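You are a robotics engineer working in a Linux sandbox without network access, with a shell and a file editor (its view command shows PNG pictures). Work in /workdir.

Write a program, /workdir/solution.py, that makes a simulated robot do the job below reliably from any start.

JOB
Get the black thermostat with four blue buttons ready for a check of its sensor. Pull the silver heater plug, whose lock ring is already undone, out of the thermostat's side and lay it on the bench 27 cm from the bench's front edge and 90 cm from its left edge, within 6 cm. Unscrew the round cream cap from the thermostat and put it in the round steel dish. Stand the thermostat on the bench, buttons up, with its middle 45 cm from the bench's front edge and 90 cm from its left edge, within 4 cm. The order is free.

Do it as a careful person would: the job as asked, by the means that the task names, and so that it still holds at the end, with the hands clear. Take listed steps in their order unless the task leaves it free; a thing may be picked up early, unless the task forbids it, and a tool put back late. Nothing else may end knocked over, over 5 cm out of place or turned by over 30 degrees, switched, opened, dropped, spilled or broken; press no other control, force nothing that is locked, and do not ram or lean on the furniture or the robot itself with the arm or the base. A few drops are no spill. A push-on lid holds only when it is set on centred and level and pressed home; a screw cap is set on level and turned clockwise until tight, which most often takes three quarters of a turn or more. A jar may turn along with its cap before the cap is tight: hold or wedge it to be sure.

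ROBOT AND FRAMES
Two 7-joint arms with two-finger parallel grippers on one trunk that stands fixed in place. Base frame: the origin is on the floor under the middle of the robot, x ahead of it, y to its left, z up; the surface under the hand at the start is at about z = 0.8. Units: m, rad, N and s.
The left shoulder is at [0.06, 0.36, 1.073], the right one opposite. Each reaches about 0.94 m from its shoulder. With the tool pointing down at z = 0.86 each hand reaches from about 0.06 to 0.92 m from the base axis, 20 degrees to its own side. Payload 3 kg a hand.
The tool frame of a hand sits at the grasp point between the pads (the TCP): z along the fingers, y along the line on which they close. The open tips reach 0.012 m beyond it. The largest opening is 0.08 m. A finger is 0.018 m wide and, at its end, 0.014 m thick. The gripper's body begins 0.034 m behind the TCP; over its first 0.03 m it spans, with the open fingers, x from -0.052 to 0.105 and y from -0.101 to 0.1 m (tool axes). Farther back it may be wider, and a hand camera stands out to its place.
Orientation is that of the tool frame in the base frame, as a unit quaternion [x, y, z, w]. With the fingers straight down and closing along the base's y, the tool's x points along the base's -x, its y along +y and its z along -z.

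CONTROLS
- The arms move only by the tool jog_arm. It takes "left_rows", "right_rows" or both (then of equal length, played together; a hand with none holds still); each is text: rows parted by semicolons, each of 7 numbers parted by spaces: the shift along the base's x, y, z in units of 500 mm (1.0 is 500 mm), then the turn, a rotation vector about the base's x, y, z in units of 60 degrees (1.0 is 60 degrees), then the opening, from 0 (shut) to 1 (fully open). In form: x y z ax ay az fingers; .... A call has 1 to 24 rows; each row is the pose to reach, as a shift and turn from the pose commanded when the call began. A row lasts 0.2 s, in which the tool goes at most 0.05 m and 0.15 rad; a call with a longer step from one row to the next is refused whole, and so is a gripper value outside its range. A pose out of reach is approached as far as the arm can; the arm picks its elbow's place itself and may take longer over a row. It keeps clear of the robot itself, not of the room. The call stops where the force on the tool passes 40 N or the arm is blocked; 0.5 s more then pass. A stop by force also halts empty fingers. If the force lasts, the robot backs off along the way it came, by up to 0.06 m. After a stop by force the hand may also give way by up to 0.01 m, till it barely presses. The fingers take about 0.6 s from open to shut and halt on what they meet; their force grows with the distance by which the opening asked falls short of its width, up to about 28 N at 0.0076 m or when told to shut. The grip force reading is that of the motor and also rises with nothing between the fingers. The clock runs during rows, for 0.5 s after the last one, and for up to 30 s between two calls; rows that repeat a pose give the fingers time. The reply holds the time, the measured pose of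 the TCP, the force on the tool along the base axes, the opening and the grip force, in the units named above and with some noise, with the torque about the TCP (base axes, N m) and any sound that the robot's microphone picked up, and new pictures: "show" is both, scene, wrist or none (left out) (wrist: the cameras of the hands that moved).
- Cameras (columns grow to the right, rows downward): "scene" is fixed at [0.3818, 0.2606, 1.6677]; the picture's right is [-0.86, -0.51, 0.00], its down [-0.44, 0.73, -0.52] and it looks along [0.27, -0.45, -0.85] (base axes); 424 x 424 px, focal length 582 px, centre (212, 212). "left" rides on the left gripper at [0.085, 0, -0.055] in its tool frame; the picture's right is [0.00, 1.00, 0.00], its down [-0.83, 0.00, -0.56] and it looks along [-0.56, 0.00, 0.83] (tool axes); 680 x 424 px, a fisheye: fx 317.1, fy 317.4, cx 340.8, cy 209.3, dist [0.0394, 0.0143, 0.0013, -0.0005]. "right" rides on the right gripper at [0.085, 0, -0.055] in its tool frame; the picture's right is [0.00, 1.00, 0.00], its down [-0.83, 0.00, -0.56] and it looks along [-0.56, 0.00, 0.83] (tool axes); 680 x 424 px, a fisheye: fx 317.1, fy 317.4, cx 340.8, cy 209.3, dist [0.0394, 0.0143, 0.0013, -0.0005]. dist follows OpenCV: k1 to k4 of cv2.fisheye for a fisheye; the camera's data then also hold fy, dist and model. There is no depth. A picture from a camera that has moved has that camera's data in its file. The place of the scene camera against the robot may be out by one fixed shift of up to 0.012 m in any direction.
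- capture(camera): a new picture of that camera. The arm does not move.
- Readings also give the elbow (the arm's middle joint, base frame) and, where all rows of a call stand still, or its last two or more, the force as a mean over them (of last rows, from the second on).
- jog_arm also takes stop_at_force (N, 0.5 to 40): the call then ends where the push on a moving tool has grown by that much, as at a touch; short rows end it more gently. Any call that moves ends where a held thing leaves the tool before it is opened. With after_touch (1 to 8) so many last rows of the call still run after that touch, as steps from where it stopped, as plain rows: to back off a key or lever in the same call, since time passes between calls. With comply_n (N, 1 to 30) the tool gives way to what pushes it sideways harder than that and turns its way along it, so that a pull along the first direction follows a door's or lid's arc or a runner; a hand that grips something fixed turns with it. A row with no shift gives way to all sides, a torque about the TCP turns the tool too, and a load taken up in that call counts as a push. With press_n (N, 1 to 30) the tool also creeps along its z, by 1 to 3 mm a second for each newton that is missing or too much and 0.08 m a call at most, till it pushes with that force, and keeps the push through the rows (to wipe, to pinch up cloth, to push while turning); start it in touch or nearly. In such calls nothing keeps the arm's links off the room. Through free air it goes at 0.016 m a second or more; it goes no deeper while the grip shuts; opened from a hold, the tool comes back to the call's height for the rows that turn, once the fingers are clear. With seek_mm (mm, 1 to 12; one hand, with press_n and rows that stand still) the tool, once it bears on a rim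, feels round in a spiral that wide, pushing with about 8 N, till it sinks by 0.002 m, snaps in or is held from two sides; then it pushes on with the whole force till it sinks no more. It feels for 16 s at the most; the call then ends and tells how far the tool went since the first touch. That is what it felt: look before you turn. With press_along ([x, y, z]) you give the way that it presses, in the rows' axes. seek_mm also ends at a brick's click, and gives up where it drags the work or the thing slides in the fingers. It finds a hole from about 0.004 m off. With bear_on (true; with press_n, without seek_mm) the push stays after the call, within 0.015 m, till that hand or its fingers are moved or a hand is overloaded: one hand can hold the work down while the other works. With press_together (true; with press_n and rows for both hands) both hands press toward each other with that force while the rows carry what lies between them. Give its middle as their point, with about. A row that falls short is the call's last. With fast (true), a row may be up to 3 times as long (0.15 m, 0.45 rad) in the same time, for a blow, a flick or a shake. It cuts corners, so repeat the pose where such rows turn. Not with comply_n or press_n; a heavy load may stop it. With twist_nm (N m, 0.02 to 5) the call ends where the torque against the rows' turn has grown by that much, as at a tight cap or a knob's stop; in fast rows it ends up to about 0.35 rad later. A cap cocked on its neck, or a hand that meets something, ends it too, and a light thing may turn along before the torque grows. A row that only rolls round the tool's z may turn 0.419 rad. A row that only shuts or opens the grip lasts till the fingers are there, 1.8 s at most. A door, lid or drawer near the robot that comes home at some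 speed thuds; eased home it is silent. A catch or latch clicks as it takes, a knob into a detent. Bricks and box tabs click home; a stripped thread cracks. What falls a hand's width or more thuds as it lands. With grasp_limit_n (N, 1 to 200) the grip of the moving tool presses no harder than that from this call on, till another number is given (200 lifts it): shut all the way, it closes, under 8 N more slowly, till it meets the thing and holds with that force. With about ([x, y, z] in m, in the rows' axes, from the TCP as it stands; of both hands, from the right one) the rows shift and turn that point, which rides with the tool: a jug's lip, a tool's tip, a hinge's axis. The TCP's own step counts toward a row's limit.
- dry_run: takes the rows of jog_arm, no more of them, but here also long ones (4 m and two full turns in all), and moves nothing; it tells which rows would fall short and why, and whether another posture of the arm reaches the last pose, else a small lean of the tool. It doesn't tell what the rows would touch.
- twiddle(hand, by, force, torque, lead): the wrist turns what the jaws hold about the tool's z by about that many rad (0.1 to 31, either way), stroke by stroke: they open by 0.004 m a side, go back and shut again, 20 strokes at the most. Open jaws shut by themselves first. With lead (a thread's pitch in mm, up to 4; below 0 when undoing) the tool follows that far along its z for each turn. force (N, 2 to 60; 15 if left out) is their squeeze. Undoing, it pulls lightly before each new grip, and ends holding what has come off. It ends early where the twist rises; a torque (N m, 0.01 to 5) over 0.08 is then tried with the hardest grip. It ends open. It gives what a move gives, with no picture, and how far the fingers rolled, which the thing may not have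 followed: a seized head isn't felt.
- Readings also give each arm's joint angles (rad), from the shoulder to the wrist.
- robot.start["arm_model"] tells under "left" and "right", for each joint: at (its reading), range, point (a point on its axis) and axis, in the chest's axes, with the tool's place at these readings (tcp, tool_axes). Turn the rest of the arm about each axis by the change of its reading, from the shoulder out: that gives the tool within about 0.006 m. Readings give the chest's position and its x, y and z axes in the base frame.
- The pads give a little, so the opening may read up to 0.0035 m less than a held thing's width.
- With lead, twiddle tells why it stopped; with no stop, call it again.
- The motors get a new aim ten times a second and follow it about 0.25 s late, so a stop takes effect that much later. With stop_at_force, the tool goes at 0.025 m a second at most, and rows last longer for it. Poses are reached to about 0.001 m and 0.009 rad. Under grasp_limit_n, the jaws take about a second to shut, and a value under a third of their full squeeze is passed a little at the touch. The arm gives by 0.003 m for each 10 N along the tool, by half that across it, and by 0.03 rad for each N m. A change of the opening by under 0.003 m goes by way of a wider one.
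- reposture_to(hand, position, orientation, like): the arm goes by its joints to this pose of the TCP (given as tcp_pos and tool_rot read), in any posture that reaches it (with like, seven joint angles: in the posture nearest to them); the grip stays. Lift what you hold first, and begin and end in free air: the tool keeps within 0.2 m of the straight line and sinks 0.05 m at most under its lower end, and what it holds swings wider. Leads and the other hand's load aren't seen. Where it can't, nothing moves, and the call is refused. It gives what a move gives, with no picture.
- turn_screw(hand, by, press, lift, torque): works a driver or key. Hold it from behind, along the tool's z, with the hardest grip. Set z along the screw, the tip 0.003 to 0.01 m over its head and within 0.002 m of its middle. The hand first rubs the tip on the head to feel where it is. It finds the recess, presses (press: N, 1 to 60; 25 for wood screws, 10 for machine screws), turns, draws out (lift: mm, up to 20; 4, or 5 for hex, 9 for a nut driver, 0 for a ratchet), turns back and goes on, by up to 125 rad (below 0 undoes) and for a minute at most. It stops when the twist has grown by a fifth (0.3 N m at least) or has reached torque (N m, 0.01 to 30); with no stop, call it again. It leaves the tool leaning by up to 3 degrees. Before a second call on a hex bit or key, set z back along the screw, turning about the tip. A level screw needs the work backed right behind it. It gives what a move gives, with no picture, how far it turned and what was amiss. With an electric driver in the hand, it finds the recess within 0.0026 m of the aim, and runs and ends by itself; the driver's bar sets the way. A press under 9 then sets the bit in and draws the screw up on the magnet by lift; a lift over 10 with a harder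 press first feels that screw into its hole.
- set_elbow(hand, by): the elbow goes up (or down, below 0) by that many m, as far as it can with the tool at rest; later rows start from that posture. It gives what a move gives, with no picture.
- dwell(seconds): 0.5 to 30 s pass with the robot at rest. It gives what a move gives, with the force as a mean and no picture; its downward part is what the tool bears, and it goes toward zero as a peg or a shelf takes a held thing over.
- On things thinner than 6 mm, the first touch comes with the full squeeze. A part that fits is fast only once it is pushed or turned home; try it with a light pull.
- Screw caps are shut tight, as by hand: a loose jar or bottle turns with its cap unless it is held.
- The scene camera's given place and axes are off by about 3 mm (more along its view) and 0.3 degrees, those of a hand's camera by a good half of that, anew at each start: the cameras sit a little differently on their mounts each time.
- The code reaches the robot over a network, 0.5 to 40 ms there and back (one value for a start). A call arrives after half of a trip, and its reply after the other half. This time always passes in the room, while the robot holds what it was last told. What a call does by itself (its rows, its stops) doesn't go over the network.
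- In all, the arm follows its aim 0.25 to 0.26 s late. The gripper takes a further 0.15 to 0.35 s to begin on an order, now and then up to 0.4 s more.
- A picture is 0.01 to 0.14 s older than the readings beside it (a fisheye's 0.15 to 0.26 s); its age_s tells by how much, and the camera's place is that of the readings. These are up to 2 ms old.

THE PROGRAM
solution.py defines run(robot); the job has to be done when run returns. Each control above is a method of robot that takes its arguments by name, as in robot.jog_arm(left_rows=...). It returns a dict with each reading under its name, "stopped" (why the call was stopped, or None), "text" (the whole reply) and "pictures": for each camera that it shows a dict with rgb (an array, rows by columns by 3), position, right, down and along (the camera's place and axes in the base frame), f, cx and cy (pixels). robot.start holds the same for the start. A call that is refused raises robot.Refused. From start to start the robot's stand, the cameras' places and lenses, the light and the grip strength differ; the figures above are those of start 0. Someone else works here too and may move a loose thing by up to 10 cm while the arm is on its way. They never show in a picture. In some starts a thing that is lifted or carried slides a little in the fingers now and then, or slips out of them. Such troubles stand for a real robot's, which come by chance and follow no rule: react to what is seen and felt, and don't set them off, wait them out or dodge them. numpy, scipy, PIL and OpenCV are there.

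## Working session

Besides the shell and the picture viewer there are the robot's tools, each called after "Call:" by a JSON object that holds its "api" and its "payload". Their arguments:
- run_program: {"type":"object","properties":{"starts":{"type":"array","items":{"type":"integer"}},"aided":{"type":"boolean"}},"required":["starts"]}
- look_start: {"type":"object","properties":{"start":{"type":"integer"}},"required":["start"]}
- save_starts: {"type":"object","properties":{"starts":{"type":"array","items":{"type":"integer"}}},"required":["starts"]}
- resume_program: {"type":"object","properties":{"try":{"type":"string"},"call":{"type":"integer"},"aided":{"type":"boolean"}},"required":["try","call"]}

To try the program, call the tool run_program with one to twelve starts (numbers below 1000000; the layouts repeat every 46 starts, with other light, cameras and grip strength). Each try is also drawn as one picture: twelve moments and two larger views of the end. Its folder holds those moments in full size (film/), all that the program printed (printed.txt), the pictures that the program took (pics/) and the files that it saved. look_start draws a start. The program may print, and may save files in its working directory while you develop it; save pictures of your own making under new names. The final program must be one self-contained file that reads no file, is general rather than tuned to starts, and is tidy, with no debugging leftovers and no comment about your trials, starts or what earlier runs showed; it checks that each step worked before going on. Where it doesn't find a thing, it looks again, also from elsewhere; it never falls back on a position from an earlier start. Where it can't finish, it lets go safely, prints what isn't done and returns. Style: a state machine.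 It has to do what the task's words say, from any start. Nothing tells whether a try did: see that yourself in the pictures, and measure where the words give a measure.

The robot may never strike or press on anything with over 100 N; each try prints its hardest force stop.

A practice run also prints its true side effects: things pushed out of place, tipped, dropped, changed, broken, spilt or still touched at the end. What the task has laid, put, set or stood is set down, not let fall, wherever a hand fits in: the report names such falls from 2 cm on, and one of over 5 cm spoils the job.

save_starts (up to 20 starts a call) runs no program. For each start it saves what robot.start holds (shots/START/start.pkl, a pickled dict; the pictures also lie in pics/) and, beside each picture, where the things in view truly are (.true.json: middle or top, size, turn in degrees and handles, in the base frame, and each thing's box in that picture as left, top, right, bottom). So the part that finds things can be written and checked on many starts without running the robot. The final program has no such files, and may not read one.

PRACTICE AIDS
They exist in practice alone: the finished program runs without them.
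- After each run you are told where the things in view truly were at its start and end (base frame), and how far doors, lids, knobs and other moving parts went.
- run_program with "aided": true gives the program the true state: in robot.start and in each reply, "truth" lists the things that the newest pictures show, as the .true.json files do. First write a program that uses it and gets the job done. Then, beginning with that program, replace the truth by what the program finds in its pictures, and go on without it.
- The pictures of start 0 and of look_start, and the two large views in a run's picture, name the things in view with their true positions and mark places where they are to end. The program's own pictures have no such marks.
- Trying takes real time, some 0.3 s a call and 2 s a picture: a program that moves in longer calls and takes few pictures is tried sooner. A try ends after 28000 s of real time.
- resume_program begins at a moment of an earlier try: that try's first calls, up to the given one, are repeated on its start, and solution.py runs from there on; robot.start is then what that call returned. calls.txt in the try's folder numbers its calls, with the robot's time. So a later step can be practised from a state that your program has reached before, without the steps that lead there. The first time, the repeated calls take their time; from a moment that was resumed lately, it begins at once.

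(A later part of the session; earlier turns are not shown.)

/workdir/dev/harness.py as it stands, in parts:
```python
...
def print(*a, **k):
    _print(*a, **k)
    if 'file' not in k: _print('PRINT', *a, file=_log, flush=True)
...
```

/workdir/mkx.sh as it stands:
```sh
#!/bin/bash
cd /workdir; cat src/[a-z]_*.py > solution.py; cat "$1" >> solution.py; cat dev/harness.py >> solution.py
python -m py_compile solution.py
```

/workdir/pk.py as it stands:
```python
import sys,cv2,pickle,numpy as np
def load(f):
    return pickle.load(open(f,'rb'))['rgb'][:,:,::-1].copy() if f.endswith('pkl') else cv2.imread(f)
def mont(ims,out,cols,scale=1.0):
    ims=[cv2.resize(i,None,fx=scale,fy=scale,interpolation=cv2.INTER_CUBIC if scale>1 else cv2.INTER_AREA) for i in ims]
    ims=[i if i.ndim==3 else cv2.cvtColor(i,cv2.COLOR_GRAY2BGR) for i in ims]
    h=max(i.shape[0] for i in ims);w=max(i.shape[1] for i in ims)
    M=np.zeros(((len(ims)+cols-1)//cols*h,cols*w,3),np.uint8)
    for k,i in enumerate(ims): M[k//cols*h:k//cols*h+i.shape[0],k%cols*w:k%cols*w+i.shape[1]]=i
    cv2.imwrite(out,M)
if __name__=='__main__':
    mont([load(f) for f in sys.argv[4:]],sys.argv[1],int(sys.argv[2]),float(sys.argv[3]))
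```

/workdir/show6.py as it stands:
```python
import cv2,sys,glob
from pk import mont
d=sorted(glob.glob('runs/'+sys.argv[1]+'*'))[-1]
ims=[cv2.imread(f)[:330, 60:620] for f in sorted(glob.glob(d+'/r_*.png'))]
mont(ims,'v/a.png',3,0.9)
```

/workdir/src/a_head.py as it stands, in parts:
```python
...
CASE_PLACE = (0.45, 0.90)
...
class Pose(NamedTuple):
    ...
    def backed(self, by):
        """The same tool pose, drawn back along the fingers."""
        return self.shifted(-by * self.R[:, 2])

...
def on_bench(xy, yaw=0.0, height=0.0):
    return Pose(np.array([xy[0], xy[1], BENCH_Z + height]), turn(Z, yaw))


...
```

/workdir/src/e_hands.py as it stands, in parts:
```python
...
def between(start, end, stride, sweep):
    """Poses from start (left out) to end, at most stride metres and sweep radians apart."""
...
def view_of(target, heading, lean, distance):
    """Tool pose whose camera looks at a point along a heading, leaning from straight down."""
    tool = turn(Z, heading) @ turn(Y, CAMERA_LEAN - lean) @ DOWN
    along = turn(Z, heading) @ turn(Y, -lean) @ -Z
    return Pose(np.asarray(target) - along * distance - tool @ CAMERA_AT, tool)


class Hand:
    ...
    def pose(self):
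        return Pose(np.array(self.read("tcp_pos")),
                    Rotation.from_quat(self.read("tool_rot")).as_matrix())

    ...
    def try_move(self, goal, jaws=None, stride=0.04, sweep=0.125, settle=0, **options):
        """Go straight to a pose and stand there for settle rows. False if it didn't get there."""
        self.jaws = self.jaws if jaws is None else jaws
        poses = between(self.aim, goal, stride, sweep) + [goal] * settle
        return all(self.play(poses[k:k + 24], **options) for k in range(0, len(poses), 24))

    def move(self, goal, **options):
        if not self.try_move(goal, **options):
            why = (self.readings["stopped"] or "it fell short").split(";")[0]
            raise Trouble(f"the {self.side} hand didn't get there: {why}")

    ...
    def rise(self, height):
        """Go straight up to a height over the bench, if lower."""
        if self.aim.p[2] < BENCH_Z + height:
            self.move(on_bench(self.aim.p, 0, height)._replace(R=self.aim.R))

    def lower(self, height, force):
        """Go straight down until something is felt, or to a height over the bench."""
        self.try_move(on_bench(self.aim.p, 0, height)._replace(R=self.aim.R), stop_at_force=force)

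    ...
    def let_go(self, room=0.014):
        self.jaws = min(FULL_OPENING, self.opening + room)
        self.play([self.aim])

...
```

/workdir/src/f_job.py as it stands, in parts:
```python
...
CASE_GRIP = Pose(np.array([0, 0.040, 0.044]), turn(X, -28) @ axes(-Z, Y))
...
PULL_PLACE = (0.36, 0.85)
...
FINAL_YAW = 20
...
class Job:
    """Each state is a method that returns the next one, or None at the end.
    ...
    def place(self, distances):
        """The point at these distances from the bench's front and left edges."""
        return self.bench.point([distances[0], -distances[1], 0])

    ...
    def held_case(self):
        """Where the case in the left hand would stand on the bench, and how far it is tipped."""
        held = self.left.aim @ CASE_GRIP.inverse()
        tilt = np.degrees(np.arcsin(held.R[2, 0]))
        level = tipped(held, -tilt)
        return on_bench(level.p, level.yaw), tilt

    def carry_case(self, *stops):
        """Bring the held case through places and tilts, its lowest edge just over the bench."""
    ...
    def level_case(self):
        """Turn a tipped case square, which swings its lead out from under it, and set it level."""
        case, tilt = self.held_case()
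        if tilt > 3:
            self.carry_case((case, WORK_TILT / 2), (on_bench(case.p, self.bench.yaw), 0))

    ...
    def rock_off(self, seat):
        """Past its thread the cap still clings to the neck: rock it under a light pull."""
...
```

Call:
{"api": "resume_program", "payload": {"try": "057_start117", "call": 71, "aided": true}}

```text
start 117: the program ran to its end; ended at 131 s after 16 calls; force stops 0; side effects: sensor cap is still touched; picture: runs/058_start117/film.png
truly, at the start (base frame, m): heater plug middle [0.664, -0.013, 0.832], turned 104.0 degrees; sensor housing middle [0.712, 0.051, 0.829], slid to 0.0 (shut 0.0, open 0.0); thermostat middle [0.67, 0.05, 0.828], turned -90.0 degrees; fan lock ring middle [0.615, -0.225, 0.808], turned to 360.0 degrees (shut 0.0, open 360.0); fan plug middle [0.616, -0.236, 0.807], turned 11.0 degrees; nut middle [0.458, 0.236, 0.818], turned -40.0 degrees; nut middle [0.448, 0.268, 0.818], turned -70.0 degrees; steel parts dish middle [0.44, 0.25, 0.821], turned -90.0 degrees; heater lead middle [0.645, 0.122, 0.805]; nut middle [0.422, 0.242, 0.818], turned -90.0 degrees; heater lock ring middle [0.664, -0.002, 0.832], turned to 360.0 degrees (shut 0.0, open 360.0); warming plate middle [0.715, 0.41, 0.808], turned -90.0 degrees; capacitor middle [0.8, 0.265, 0.807], turned -60.0 degrees; sensor cap middle [0.725, 0.051, 0.829], turned -90.0 degrees; terminal block middle [0.82, 0.295, 0.805], turned -78.0 degrees; supply lead middle [0.729, -0.009, 0.807]
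truly, at the end (base frame, m): heater plug middle [0.663, -0.011, 0.832], turned 91.0 degrees; sensor housing middle [0.711, 0.053, 0.829], slid to 0.0 (shut 0.0, open 0.0); thermostat middle [0.669, 0.052, 0.828], turned -90.0 degrees; work bench top [0.7, 0.05, 0.8], turned -90.0 degrees; sensor cap middle [0.715, -0.069, 0.909], turned 106.0 degrees; heater lead middle [0.645, 0.122, 0.805]; heater lock ring middle [0.663, 0.0, 0.832], turned to 360.0 degrees (shut 0.0, open 360.0); supply lead middle [0.73, -0.008, 0.807]; unit button middle [0.865, -0.12, 0.858], slid to -0.0 (shut 0.0, open 0.002); room thermometer middle [0.871, -0.121, 0.829], turned -102.0 degrees; fan lock ring middle [0.615, -0.225, 0.808], turned to 360.0 degrees (shut 0.0, open 360.0); fan plug middle [0.616, -0.236, 0.807], turned 11.0 degrees; capacitor middle [0.8, 0.265, 0.807], turned -60.0 degrees; terminal block middle [0.82, 0.295, 0.805], turned -78.0 degrees; nut middle [0.458, 0.236, 0.818], turned -40.0 degrees; socket switch middle [0.927, 0.15, 0.835], turned to 12.0 degrees (shut -12.0, open 12.0)
truly, parts that move: sensor housing slides from 0 (shut) to 0 (open) mm: 0 at the start, 0 to 0 on the way, 0 at the end; fan lock ring turns from 0 (shut) to 360 (open) degrees: 360 at the start, 360 to 360 on the way, 360 at the end; heater lock ring turns from 0 (shut) to 360 (open) degrees: 360 at the start, 360 to 360 on the way, 360 at the end; unit button slides from 0 (shut) to 2 (open) mm: -0 at the start, -0 to -0 on the way, -0 at the end; socket switch turns from -12 (shut) to 12 (open) degrees: 12 at the start, 12 to 12 on the way, 12 at the end
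0 [0.635, 0.043, 0.844] -158.0 38 [0.6681 0.0672 0.8559] [-0.5 -0.9 11. ]
1 [0.633, 0.021, 0.84] -90.0 19 [0.627  0.0605 0.8552] [-0.4  0.2 -2.4]
2 [0.633, 0.02, 0.84] -90.0 19 [0.6274 0.0599 0.8548] [ 0.24  0.25 -1.94]
3 [0.643, 0.021, 0.829] -90.0 0 [0.6433 0.0608 0.845 ] [-0.6  0.6 -2.4]
4 [0.669, 0.052, 0.829] -90.0 0 [0.6687 0.0917 0.8452] [ 0.5 -0.8 -2.4]
5 [0.669, 0.052, 0.828] -90.0 0 [0.6686 0.0915 0.8446] [ 0.2 -0.2 -0.5]
```

```bash
cd /workdir && python show6.py 058
```

```text
(no output)
```

View /workdir/v/a.png

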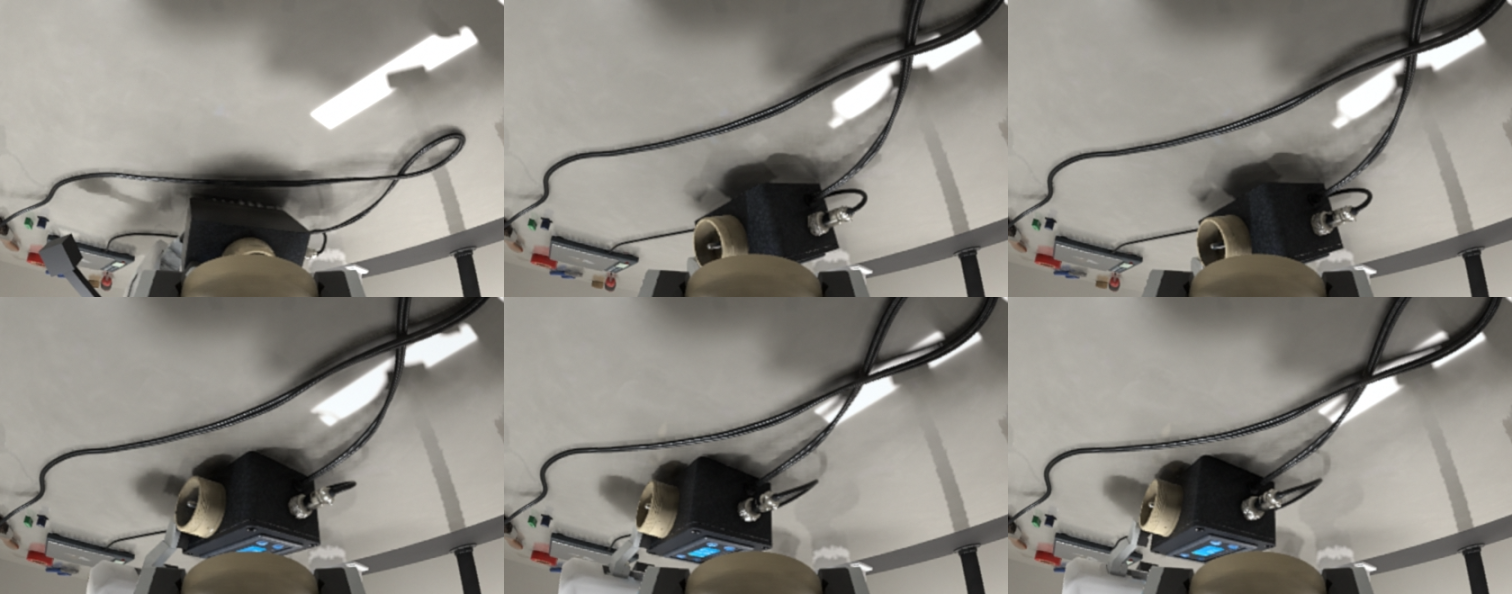

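```bash
cd /workdir && cat > dev/x8.py <<'E'
def run(robot):
    j = Job(robot); j.bench = on_bench((0.31, 0.90), 0); L = j.left
    j.case_width = L.opening
    def snap(tag):
        r = robot.capture(camera="right"); cv2.imwrite(f"r_{tag}.png", r["pictures"]["right"]["rgb"][:, :, ::-1])
        t = robot.truth["thermostat"]
        print(tag, t["centre"], t["yaw"], t["tilt"], L.pose.p, L.force)
    j.right.move(view_of(on_bench((0.64, 0.02)).p, 130, 62, 0.25))
    snap("0")
    j.level_case(); snap("3")
    j.carry_case((on_bench(j.place(PULL_PLACE), 0), 0)); snap("4")
    L.lower(CASE_GRIP.p[2] - 0.002, 5); L.let_go(); snap("5")
E
./mkx.sh dev/x8.py
```

```text
(no output)
```

Call:
{"api": "resume_program", "payload": {"try": "057_start117", "call": 71, "aided": true}}

```text
start 117: the program ran to its end; ended at 127 s after 12 calls; force stops 0; side effects: sensor cap is still touched; picture: runs/059_start117/film.png
truly, at the start (base frame, m): heater plug middle [0.664, -0.013, 0.832], turned 104.0 degrees; sensor housing middle [0.712, 0.051, 0.829], slid to 0.0 (shut 0.0, open 0.0); thermostat middle [0.67, 0.05, 0.828], turned -90.0 degrees; fan lock ring middle [0.615, -0.225, 0.808], turned to 360.0 degrees (shut 0.0, open 360.0); fan plug middle [0.616, -0.236, 0.807], turned 11.0 degrees; nut middle [0.458, 0.236, 0.818], turned -40.0 degrees; nut middle [0.448, 0.268, 0.818], turned -70.0 degrees; steel parts dish middle [0.44, 0.25, 0.821], turned -90.0 degrees; heater lead middle [0.645, 0.122, 0.805]; nut middle [0.422, 0.242, 0.818], turned -90.0 degrees; heater lock ring middle [0.664, -0.002, 0.832], turned to 360.0 degrees (shut 0.0, open 360.0); warming plate middle [0.715, 0.41, 0.808], turned -90.0 degrees; capacitor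 middle [0.8, 0.265, 0.807], turned -60.0 degrees; sensor cap middle [0.725, 0.051, 0.829], turned -90.0 degrees; terminal block middle [0.82, 0.295, 0.805], turned -78.0 degrees; supply lead middle [0.729, -0.009, 0.807]
truly, at the end (base frame, m): heater plug middle [0.663, -0.012, 0.833], turned -90.0 degrees; sensor housing middle [0.711, 0.052, 0.829], slid to 0.0 (shut 0.0, open 0.0); thermostat middle [0.669, 0.051, 0.828], turned -90.0 degrees; work bench top [0.7, 0.05, 0.8], turned -90.0 degrees; sensor cap middle [0.717, -0.072, 0.907], turned 102.0 degrees; heater lead middle [0.645, 0.122, 0.806]; heater lock ring middle [0.663, -0.001, 0.833], turned to 360.0 degrees (shut 0.0, open 360.0); supply lead middle [0.73, -0.009, 0.807]; room thermometer middle [0.871, -0.121, 0.829], turned -102.0 degrees; fan lock ring middle [0.615, -0.225, 0.808], turned to 360.0 degrees (shut 0.0, open 360.0); fan plug middle [0.616, -0.236, 0.807], turned 11.0 degrees; capacitor middle [0.8, 0.265, 0.807], turned -60.0 degrees; terminal block middle [0.82, 0.295, 0.805], turned -78.0 degrees; socket switch middle [0.927, 0.15, 0.835], turned to 12.0 degrees (shut -12.0, open 12.0); power adapter middle [0.913, 0.21, 0.843], turned -90.0 degrees; relay board middle [0.915, -0.225, 0.808], turned -76.0 degrees
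truly, parts that move: sensor housing slides from 0 (shut) to 0 (open) mm: 0 at the start, 0 to 0 on the way, 0 at the end; fan lock ring turns from 0 (shut) to 360 (open) degrees: 360 at the start, 360 to 360 on the way, 360 at the end; heater lock ring turns from 0 (shut) to 360 (open) degrees: 360 at the start, 360 to 360 on the way, 360 at the end; output socket slides from 0 (shut) to 0 (open) mm: 0 at the start, 0 to 0 on the way, 0 at the end; unit button slides from 0 (shut) to 2 (open) mm: -0 at the start, -0 to -0 on the way, -0 at the end; socket switch turns from -12 (shut) to 12 (open) degrees: 12 at the start, 12 to 12 on the way, 12 at the end
0 [0.635, 0.043, 0.844] -158.0 38 [0.6682 0.0673 0.8559] [-0.9  0.7  8.9]
3 [0.642, 0.021, 0.83] -90.0 0 [0.6421 0.0605 0.8457] [ 0.8  0.9 -1.7]
4 [0.669, 0.051, 0.828] -90.0 0 [0.6688 0.091  0.8444] [-0.5  0.5 -0.2]
5 [0.669, 0.051, 0.828] -90.0 0 [0.6689 0.0905 0.8445] [ 0.08  0.09 -0.44]
```

```bash
cd /workdir && python show6.py 059
```

```text
(no output)
```

View /workdir/v/a.png

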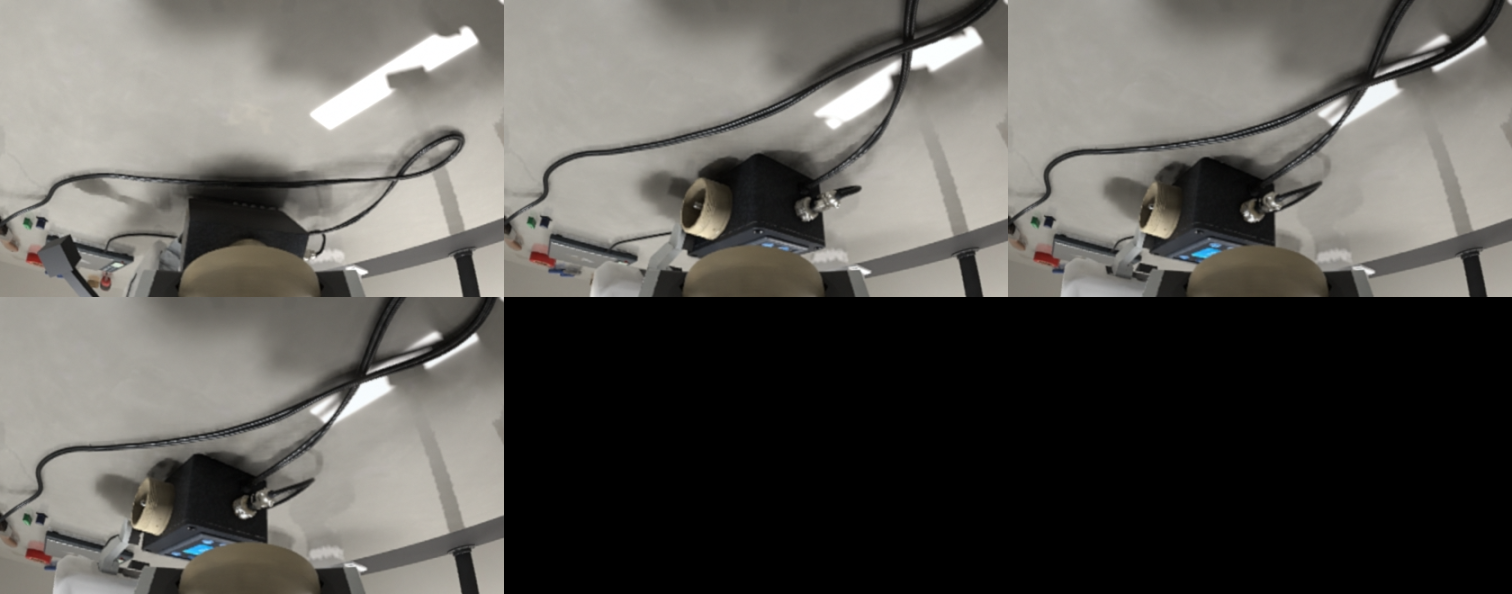

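```bash
cd /workdir && cat > dev/x8.py <<'E'
def run(robot):
    j = Job(robot); j.bench = on_bench((0.31, 0.90), 0); L = j.left
    j.case_width = L.opening
    def snap(tag):
        r = robot.capture(camera="right"); cv2.imwrite(f"r_{tag}.png", r["pictures"]["right"]["rgb"][:, :, ::-1])
        t = robot.truth["thermostat"]
        print(tag, t["centre"], t["yaw"], t["tilt"], L.pose.p, L.force, j.right.pose.p)
    snap("0")
    j.level_case(); snap("3")
    j.carry_case((on_bench(j.place(PULL_PLACE), 0), 0)); snap("4")
    L.lower(CASE_GRIP.p[2] - 0.002, 5); L.let_go(); snap("5")
    j.right.rise(0.15); snap("6")
    j.right.move(view_of(on_bench((0.64, 0.02)).p, 130, 62, 0.25)); snap("7")
E
./mkx.sh dev/x8.py; sed -i 's/\[:330, 60:620\]/[:, 20:660]/; s/3,0.9/3,0.8/' show6.py
```

```text
(no output)
```

Call:
{"api": "resume_program", "payload": {"try": "057_start117", "call": 71, "aided": true}}

```text
start 117: the program ran to its end; ended at 128 s after 15 calls; force stops 0; side effects: sensor cap is still touched; picture: runs/060_start117/film.png
truly, at the start (base frame, m): heater plug middle [0.664, -0.013, 0.832], turned 104.0 degrees; sensor housing middle [0.712, 0.051, 0.829], slid to 0.0 (shut 0.0, open 0.0); thermostat middle [0.67, 0.05, 0.828], turned -90.0 degrees; fan lock ring middle [0.615, -0.225, 0.808], turned to 360.0 degrees (shut 0.0, open 360.0); fan plug middle [0.616, -0.236, 0.807], turned 11.0 degrees; nut middle [0.458, 0.236, 0.818], turned -40.0 degrees; nut middle [0.448, 0.268, 0.818], turned -70.0 degrees; steel parts dish middle [0.44, 0.25, 0.821], turned -90.0 degrees; heater lead middle [0.645, 0.122, 0.805]; nut middle [0.422, 0.242, 0.818], turned -90.0 degrees; heater lock ring middle [0.664, -0.002,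 0.832], turned to 360.0 degrees (shut 0.0, open 360.0); warming plate middle [0.715, 0.41, 0.808], turned -90.0 degrees; capacitor middle [0.8, 0.265, 0.807], turned -60.0 degrees; sensor cap middle [0.725, 0.051, 0.829], turned -90.0 degrees; terminal block middle [0.82, 0.295, 0.805], turned -78.0 degrees; supply lead middle [0.729, -0.009, 0.807]
truly, at the end (base frame, m): heater plug middle [0.664, -0.011, 0.833], turned -91.0 degrees; sensor housing middle [0.711, 0.052, 0.829], slid to 0.0 (shut 0.0, open 0.0); thermostat middle [0.67, 0.051, 0.828], turned -90.0 degrees; work bench top [0.7, 0.05, 0.8], turned -90.0 degrees; sensor cap middle [0.719, -0.074, 0.907], turned 102.0 degrees; heater lead middle [0.645, 0.122, 0.806]; heater lock ring middle [0.664, -0.001, 0.832], turned to 360.0 degrees (shut 0.0, open 360.0); supply lead middle [0.73, -0.008, 0.807]; room thermometer middle [0.871, -0.121, 0.829], turned -102.0 degrees; fan lock ring middle [0.615, -0.225, 0.808], turned to 360.0 degrees (shut 0.0, open 360.0); fan plug middle [0.616, -0.236, 0.807], turned 11.0 degrees; capacitor middle [0.8, 0.265, 0.807], turned -60.0 degrees; terminal block middle [0.82, 0.295, 0.805], turned -78.0 degrees; socket switch middle [0.927, 0.15, 0.835], turned to 12.0 degrees (shut -12.0, open 12.0); power adapter middle [0.913, 0.21, 0.843], turned -90.0 degrees; relay board middle [0.915, -0.225, 0.808], turned -76.0 degrees
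truly, parts that move: sensor housing slides from 0 (shut) to 0 (open) mm: 0 at the start, 0 to 0 on the way, 0 at the end; fan lock ring turns from 0 (shut) to 360 (open) degrees: 360 at the start, 360 to 360 on the way, 360 at the end; heater lock ring turns from 0 (shut) to 360 (open) degrees: 360 at the start, 360 to 360 on the way, 360 at the end; output socket slides from 0 (shut) to 0 (open) mm: 0 at the start, 0 to 0 on the way, 0 at the end; unit button slides from 0 (shut) to 2 (open) mm: -0 at the start, -0 to -0 on the way, -0 at the end; socket switch turns from -12 (shut) to 12 (open) degrees: 12 at the start, 12 to 12 on the way, 12 at the end
0 [0.635, 0.043, 0.844] -158.0 38 [0.6682 0.0671 0.8559] [ 0.4 -0.2 11. ] [ 0.5548 -0.1233  0.8395]
3 [0.642, 0.021, 0.829] -90.0 0 [0.6424 0.0607 0.8448] [-0.5  1.4 -2.4] [ 0.5551 -0.123   0.8395]
4 [0.669, 0.052, 0.828] -90.0 0 [0.6692 0.0912 0.8441] [ 0.3 -0.3 -2.1] [ 0.5553 -0.1229  0.8395]
5 [0.67, 0.051, 0.828] -90.0 0 [0.6694 0.0909 0.8443] [ 0.3  -0.19 -0.51] [ 0.5552 -0.123   0.8395]
6 [0.67, 0.051, 0.828] -90.0 0 [0.6696 0.0911 0.844 ] [ 0.3  -0.19 -0.51] [ 0.5544 -0.1232  0.9493]
7 [0.67, 0.051, 0.828] -90.0 0 [0.6695 0.091  0.8441] [ 0.3  -0.19 -0.51] [ 0.7168 -0.0707  0.9078]
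```

```bash
cd /workdir && python show6.py 060
```

```text
(no output)
```

View /workdir/v/a.png

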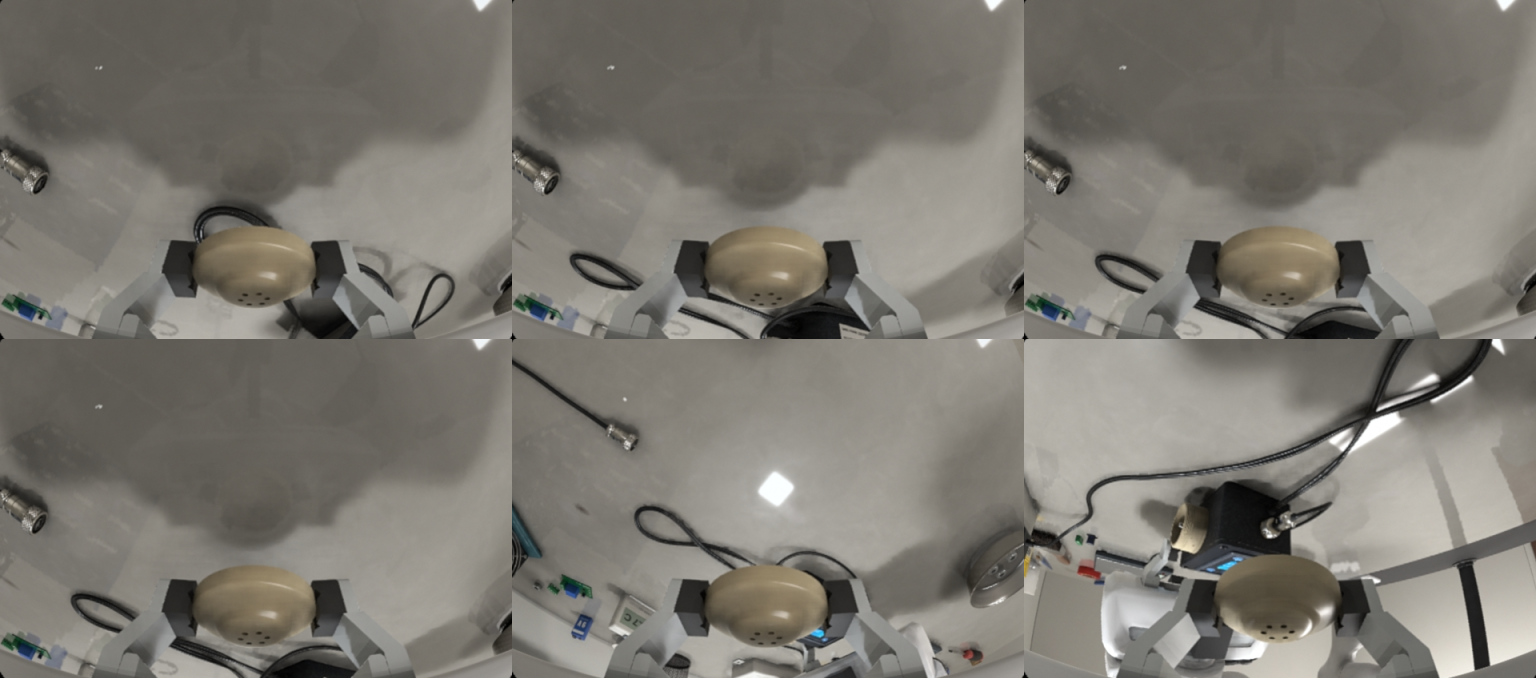

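```bash
cd /workdir && cat > dev/x8.py <<'E'
def run(robot):
    j = Job(robot); j.bench = on_bench((0.31, 0.90), 0); L = j.left
    def snap(tag):
        r = robot.capture(camera="right"); cv2.imwrite(f"r_{tag}.png", r["pictures"]["right"]["rgb"][:, :, ::-1])
        t = robot.truth["thermostat"]
        print(tag, t["centre"], t["yaw"], t["tilt"], L.pose.p, L.force, j.right.pose.p)
    snap("0")
    j.right.rise(0.15); snap("6")
    j.right.move(view_of(on_bench((0.64, 0.02)).p, 130, 62, 0.25)); snap("7")
E
./mkx.sh dev/x8.py
```

```text
(no output)
```

Call:
{"api": "resume_program", "payload": {"try": "057_start117", "call": 78, "aided": true}}

```text
start 117: the program ran to its end; ended at 128 s after 5 calls; force stops 0; side effects: sensor cap is still touched; picture: runs/061_start117/film.png
truly, at the start (base frame, m): heater plug middle [0.664, -0.013, 0.832], turned 104.0 degrees; sensor housing middle [0.712, 0.051, 0.829], slid to 0.0 (shut 0.0, open 0.0); thermostat middle [0.67, 0.05, 0.828], turned -90.0 degrees; fan lock ring middle [0.615, -0.225, 0.808], turned to 360.0 degrees (shut 0.0, open 360.0); fan plug middle [0.616, -0.236, 0.807], turned 11.0 degrees; nut middle [0.458, 0.236, 0.818], turned -40.0 degrees; nut middle [0.448, 0.268, 0.818], turned -70.0 degrees; steel parts dish middle [0.44, 0.25, 0.821], turned -90.0 degrees; heater lead middle [0.645, 0.122, 0.805]; nut middle [0.422, 0.242, 0.818], turned -90.0 degrees; heater lock ring middle [0.664, -0.002, 0.832], turned to 360.0 degrees (shut 0.0, open 360.0); warming plate middle [0.715, 0.41, 0.808], turned -90.0 degrees; capacitor middle [0.8, 0.265, 0.807], turned -60.0 degrees; sensor cap middle [0.725, 0.051, 0.829], turned -90.0 degrees; terminal block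 middle [0.82, 0.295, 0.805], turned -78.0 degrees; supply lead middle [0.729, -0.009, 0.807]
truly, at the end (base frame, m): heater plug middle [0.663, -0.015, 0.833], turned -96.0 degrees; sensor housing middle [0.711, 0.049, 0.829], slid to 0.0 (shut 0.0, open 0.0); thermostat middle [0.669, 0.048, 0.828], turned -90.0 degrees; work bench top [0.7, 0.05, 0.8], turned -90.0 degrees; sensor cap middle [0.716, -0.07, 0.908], turned 106.0 degrees; heater lead middle [0.646, 0.121, 0.805]; heater lock ring middle [0.663, -0.004, 0.832], turned to 360.0 degrees (shut 0.0, open 360.0); supply lead middle [0.731, -0.01, 0.807]; room thermometer middle [0.871, -0.121, 0.829], turned -102.0 degrees; fan lock ring middle [0.615, -0.225, 0.808], turned to 360.0 degrees (shut 0.0, open 360.0); fan plug middle [0.616, -0.236, 0.807], turned 11.0 degrees; capacitor middle [0.8, 0.265, 0.807], turned -60.0 degrees; terminal block middle [0.82, 0.295, 0.805], turned -78.0 degrees; socket switch middle [0.927, 0.15, 0.835], turned to 12.0 degrees (shut -12.0, open 12.0); power adapter middle [0.913, 0.21, 0.843], turned -90.0 degrees; relay board middle [0.915, -0.225, 0.808], turned -76.0 degrees
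truly, parts that move: sensor housing slides from 0 (shut) to 0 (open) mm: 0 at the start, 0 to 0 on the way, 0 at the end; fan lock ring turns from 0 (shut) to 360 (open) degrees: 360 at the start, 360 to 360 on the way, 360 at the end; heater lock ring turns from 0 (shut) to 360 (open) degrees: 360 at the start, 360 to 360 on the way, 360 at the end; output socket slides from 0 (shut) to 0 (open) mm: 0 at the start, 0 to 0 on the way, 0 at the end; unit button slides from 0 (shut) to 2 (open) mm: -0 at the start, -0 to -0 on the way, -0 at the end; socket switch turns from -12 (shut) to 12 (open) degrees: 12 at the start, 12 to 12 on the way, 12 at the end
0 [0.669, 0.048, 0.828] -90.0 0 [0.6691 0.0877 0.8445] [-0.09 -0.09 -0.45] [ 0.5554 -0.1232  0.8396]
6 [0.669, 0.048, 0.828] -90.0 0 [0.6693 0.0878 0.8442] [-0.09 -0.09 -0.45] [ 0.5544 -0.1229  0.9495]
7 [0.669, 0.048, 0.828] -90.0 0 [0.6691 0.0878 0.8444] [-0.09 -0.09 -0.45] [ 0.7164 -0.0702  0.9064]
```

```bash
cd /workdir && python show6.py 061
```

```text
(no output)
```

View /workdir/v/a.png

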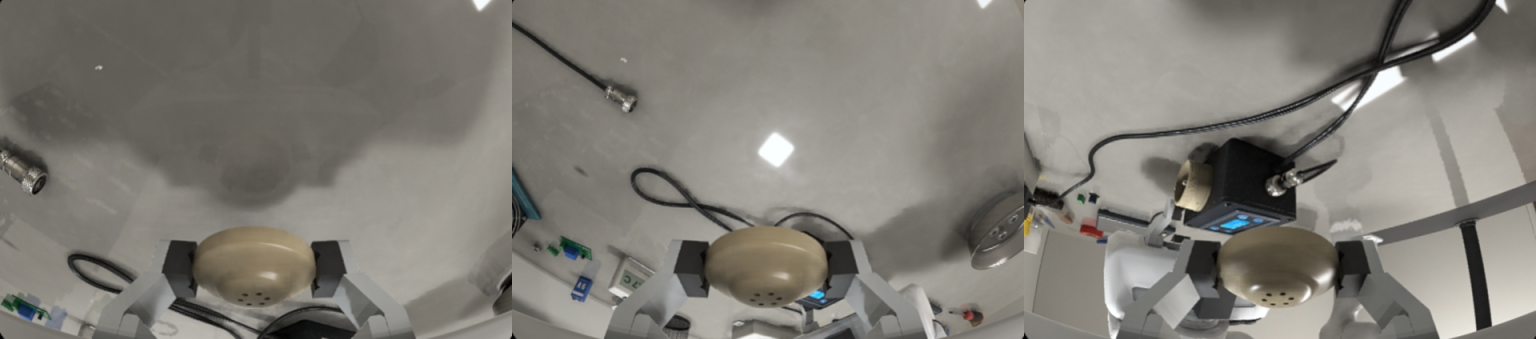

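```bash
cd /workdir && cat > dev/x8.py <<'E'
def run(robot):
    j = Job(robot); j.bench = on_bench((0.31, 0.90), 0); L = j.left
    def snap(tag):
        r = robot.capture(camera="right"); cv2.imwrite(f"r_{tag}.png", r["pictures"]["right"]["rgb"][:, :, ::-1])
        t = robot.truth["thermostat"]
        print(tag, t["centre"], t["yaw"], t["tilt"], L.pose.p, L.force)
    j.right.move(view_of(on_bench((0.75, -0.01)).p, 115, 55, 0.22)); snap("0")
    start = j.held_case()[0]
    for k, way in enumerate(between(start, on_bench(j.place(CASE_PLACE), FINAL_YAW), 0.027, 1)):
        j.carry_case((way, 0)); snap(str(k + 1))
    L.lower(CASE_GRIP.p[2] - 0.002, 5); L.let_go(); snap("9")
E
./mkx.sh dev/x8.py
```

```text
(no output)
```

Call:
{"api": "resume_program", "payload": {"try": "057_start117", "call": 129, "aided": true}}

```text
start 117: the program ran to its end; ended at 208 s after 13 calls; force stops 0; side effects: none; picture: runs/062_start117/film.png
truly, at the start (base frame, m): heater plug middle [0.664, -0.013, 0.832], turned 104.0 degrees; sensor housing middle [0.712, 0.051, 0.829], slid to 0.0 (shut 0.0, open 0.0); thermostat middle [0.67, 0.05, 0.828], turned -90.0 degrees; fan lock ring middle [0.615, -0.225, 0.808], turned to 360.0 degrees (shut 0.0, open 360.0); fan plug middle [0.616, -0.236, 0.807], turned 11.0 degrees; nut middle [0.458, 0.236, 0.818], turned -40.0 degrees; nut middle [0.448, 0.268, 0.818], turned -70.0 degrees; steel parts dish middle [0.44, 0.25, 0.821], turned -90.0 degrees; heater lead middle [0.645, 0.122, 0.805]; nut middle [0.422, 0.242, 0.818], turned -90.0 degrees; heater lock ring middle [0.664, -0.002, 0.832], turned to 360.0 degrees (shut 0.0, open 360.0); warming plate middle [0.715, 0.41, 0.808], turned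 -90.0 degrees; capacitor middle [0.8, 0.265, 0.807], turned -60.0 degrees; sensor cap middle [0.725, 0.051, 0.829], turned -90.0 degrees; terminal block middle [0.82, 0.295, 0.805], turned -78.0 degrees; supply lead middle [0.729, -0.009, 0.807]
truly, at the end (base frame, m): heater plug middle [0.597, 0.013, 0.807], turned -179.0 degrees; sensor housing middle [0.8, 0.016, 0.832], slid to 0.0 (shut 0.0, open 0.0); thermostat middle [0.762, 0.001, 0.83], turned -70.0 degrees; work bench top [0.7, 0.05, 0.8], turned -90.0 degrees; settings button middle [0.777, -0.021, 0.858], slid to -0.0 (shut 0.0, open 0.001); power button middle [0.763, -0.027, 0.857], slid to -0.0 (shut 0.0, open 0.001); output socket middle [0.772, -0.047, 0.835], slid to 0.0 (shut 0.0, open 0.0); unit button middle [0.865, -0.12, 0.858], slid to -0.0 (shut 0.0, open 0.002); supply lead middle [0.819, -0.037, 0.807]; room thermometer middle [0.871, -0.121, 0.829], turned -102.0 degrees; heater lock ring middle [0.596, 0.024, 0.808], turned to 360.0 degrees (shut 0.0, open 360.0); heater lead middle [0.619, 0.138, 0.803]; socket switch middle [0.927, 0.15, 0.835], turned to 12.0 degrees (shut -12.0, open 12.0); capacitor middle [0.8, 0.265, 0.807], turned -60.0 degrees; power adapter middle [0.913, 0.21, 0.843], turned -90.0 degrees; fan lock ring middle [0.615, -0.225, 0.808], turned to 360.0 degrees (shut 0.0, open 360.0)
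truly, parts that move: sensor housing slides from 0 (shut) to 0 (open) mm: 0 at the start, 0 to 0 on the way, 0 at the end; fan lock ring turns from 0 (shut) to 360 (open) degrees: 360 at the start, 360 to 360 on the way, 360 at the end; heater lock ring turns from 0 (shut) to 360 (open) degrees: 360 at the start, 360 to 360 on the way, 360 at the end; unit button slides from 0 (shut) to 2 (open) mm: -0 at the start, -0 to -0 on the way, -0 at the end; fan rotor turns from 0 (shut) to 360 (open) degrees: -0 at the start, -0 to -0 on the way, -0 at the end; output socket slides from 0 (shut) to 0 (open) mm: 0 at the start, 0 to 0 on the way, 0 at the end; socket switch turns from -12 (shut) to 12 (open) degrees: 12 at the start, 12 to 12 on the way, 12 at the end; settings button slides from 0 (shut) to 1 (open) mm: -0 at the start, -0 to -0 on the way, -0 at the end
0 [0.669, 0.047, 0.828] -89.0 0 [0.6684 0.0883 0.8434] [-1.  -0.6  1.4]
1 [0.694, 0.037, 0.83] -84.0 0 [0.6897 0.0775 0.8457] [-0.3 -0.3 -1.9]
2 [0.717, 0.025, 0.831] -80.0 0 [0.7094 0.065  0.8465] [-0.5  0.  -1.6]
3 [0.739, 0.013, 0.831] -75.0 0 [0.7284 0.0522 0.8466] [-0.3  0.2  0.4]
4 [0.762, 0.0, 0.831] -69.0 0 [0.7472 0.0386 0.8464] [-0.7  1.4  0.8]
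9 [0.762, 0.001, 0.83] -70.0 2 [0.7477 0.0394 0.8432] [-0.68  0.34  1.21]
```

```bash
cd /workdir && python show6.py 062
```

```text
(no output)
```

View /workdir/v/a.png

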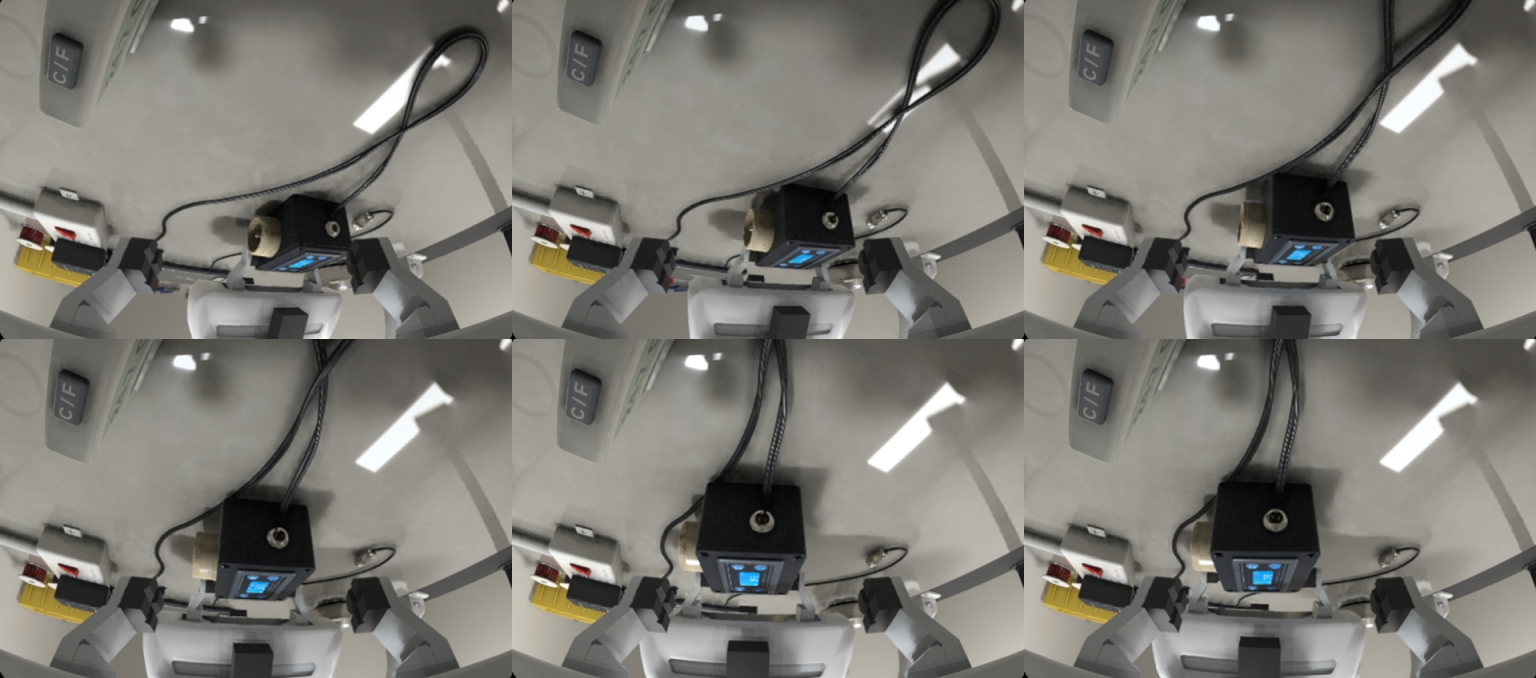

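```bash
cd /workdir && cat > dev/x8.py <<'E'
def run(robot):
    j = Job(robot); j.bench = on_bench((0.31, 0.90), 0); L = j.left
    def snap(tag):
        r = robot.capture(camera="right"); cv2.imwrite(f"r_{tag}.png", r["pictures"]["right"]["rgb"][:, :, ::-1])
        t = robot.truth["thermostat"]
        print(tag, t["centre"], t["yaw"], t["tilt"], L.pose.p, L.force, L.opening)
    j.right.move(view_of(on_bench((0.75, -0.01)).p, 115, 55, 0.22)); snap("0")
    goal = on_bench(j.place(CASE_PLACE), FINAL_YAW) @ CASE_GRIP
    goal.p[2] = L.aim.p[2]
    print(L.try_move(goal, stride=0.008, sweep=0.05, settle=2, press_n=1, press_along=[0, 0, -1])); snap("1")
    print(L.readings["text"][:300])
    L.aim = L.pose
    L.let_go(); snap("9")
E
./mkx.sh dev/x8.py
```

```text
(no output)
```

Call:
{"api": "resume_program", "payload": {"try": "057_start117", "call": 129, "aided": true}}

```text
start 117: the program ran to its end; ended at 205 s after 6 calls; force stops 0; side effects: none; picture: runs/063_start117/film.png
truly, at the start (base frame, m): heater plug middle [0.664, -0.013, 0.832], turned 104.0 degrees; sensor housing middle [0.712, 0.051, 0.829], slid to 0.0 (shut 0.0, open 0.0); thermostat middle [0.67, 0.05, 0.828], turned -90.0 degrees; fan lock ring middle [0.615, -0.225, 0.808], turned to 360.0 degrees (shut 0.0, open 360.0); fan plug middle [0.616, -0.236, 0.807], turned 11.0 degrees; nut middle [0.458, 0.236, 0.818], turned -40.0 degrees; nut middle [0.448, 0.268, 0.818], turned -70.0 degrees; steel parts dish middle [0.44, 0.25, 0.821], turned -90.0 degrees; heater lead middle [0.645, 0.122, 0.805]; nut middle [0.422, 0.242, 0.818], turned -90.0 degrees; heater lock ring middle [0.664, -0.002, 0.832], turned to 360.0 degrees (shut 0.0, open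 360.0); warming plate middle [0.715, 0.41, 0.808], turned -90.0 degrees; capacitor middle [0.8, 0.265, 0.807], turned -60.0 degrees; sensor cap middle [0.725, 0.051, 0.829], turned -90.0 degrees; terminal block middle [0.82, 0.295, 0.805], turned -78.0 degrees; supply lead middle [0.729, -0.009, 0.807]
truly, at the end (base frame, m): heater plug middle [0.597, 0.013, 0.807], turned -179.0 degrees; sensor housing middle [0.8, 0.015, 0.829], slid to 0.0 (shut 0.0, open 0.0); thermostat middle [0.761, -0.001, 0.828], turned -69.0 degrees; work bench top [0.7, 0.05, 0.8], turned -90.0 degrees; settings button middle [0.778, -0.023, 0.855], slid to -0.0 (shut 0.0, open 0.001); power button middle [0.764, -0.028, 0.855], slid to -0.0 (shut 0.0, open 0.001); output socket middle [0.772, -0.048, 0.832], slid to 0.0 (shut 0.0, open 0.0); unit button middle [0.865, -0.12, 0.858], slid to -0.0 (shut 0.0, open 0.002); supply lead middle [0.822, -0.036, 0.807]; room thermometer middle [0.871, -0.121, 0.829], turned -102.0 degrees; heater lock ring middle [0.596, 0.024, 0.808], turned to 360.0 degrees (shut 0.0, open 360.0); heater lead middle [0.619, 0.138, 0.803]; socket switch middle [0.927, 0.15, 0.835], turned to 12.0 degrees (shut -12.0, open 12.0); capacitor middle [0.8, 0.265, 0.807], turned -60.0 degrees; power adapter middle [0.913, 0.21, 0.843], turned -90.0 degrees; fan lock ring middle [0.615, -0.225, 0.808], turned to 360.0 degrees (shut 0.0, open 360.0)
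truly, parts that move: sensor housing slides from 0 (shut) to 0 (open) mm: 0 at the start, 0 to 0 on the way, 0 at the end; fan lock ring turns from 0 (shut) to 360 (open) degrees: 360 at the start, 360 to 360 on the way, 360 at the end; heater lock ring turns from 0 (shut) to 360 (open) degrees: 360 at the start, 360 to 360 on the way, 360 at the end; output socket slides from 0 (shut) to 0 (open) mm: 0 at the start, 0 to 0 on the way, 0 at the end; unit button slides from 0 (shut) to 2 (open) mm: -0 at the start, -0 to -0 on the way, -0 at the end; socket switch turns from -12 (shut) to 12 (open) degrees: 12 at the start, 12 to 12 on the way, 12 at the end; settings button slides from 0 (shut) to 1 (open) mm: -0 at the start, -0 to -0 on the way, -0 at the end; power button slides from 0 (shut) to 1 (open) mm: -0 at the start, -0 to -0 on the way, -0 at the end
0 [0.669, 0.048, 0.828] -89.0 0 [0.6687 0.0885 0.8434] [-1.1 -0.1  1.7] 0.0692
True
1 [0.761, -0.001, 0.828] -69.0 0 [0.7468 0.0368 0.8436] [ 0.23 -0.06  0.06] 0.0692
time: 203.8
left_tcp_pos: [0.7468, 0.0368, 0.8436]
left_tool_rot: [0.556, 0.795, -0.139, 0.197]
left_force: [-0.4, -0.1, 0.0]
left_mean force: [0.23, -0.06, 0.06]
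left_moment: [0.05, -0.03, 0.02]
left_opening: 0.0692
left_grasp_force: 36.7
left_joint angles: [-0.176, 0.988, 0.696, 1.559, -0.33, 0.47
9 [0.761, -0.001, 0.828] -69.0 0 [0.7469 0.037  0.8436] [-0.01 -0.11  0.12] 0.08
```

```bash
cd /workdir && python show6.py 063; cat > dev/x9.py <<'E'
def run(robot):
    j = Job(robot); L, R = j.left, j.right
    def rep(tag):
        t = robot.truth; c, k = t["thermostat"], t.get("sensor cap", {})
        print(tag, 'case', c["centre"], c["yaw"], c["tilt"], 'cap', k.get("centre"), 'R', R.pose.p, 'Fz', round(R.force @ R.pose.R[:, 2], 1), R.force, R.opening, 'L', L.force, L.opening, R.readings["stopped"])
    rep("start"); seat = R.aim
    print(j.rock_off(seat)); rep("rocked")
    print(R.try_move(seat.backed(0.05), stride=0.02)); rep("away")
    print([l for l in R.readings["text"].split("\n") if not l.startswith(("left", "right_", "chest"))])
    r = robot.capture(camera="right"); cv2.imwrite("r_0.png", r["pictures"]["right"]["rgb"][:, :, ::-1]); rep("end")
E
./mkx.sh dev/x9.py
```

```text
(no output)
```

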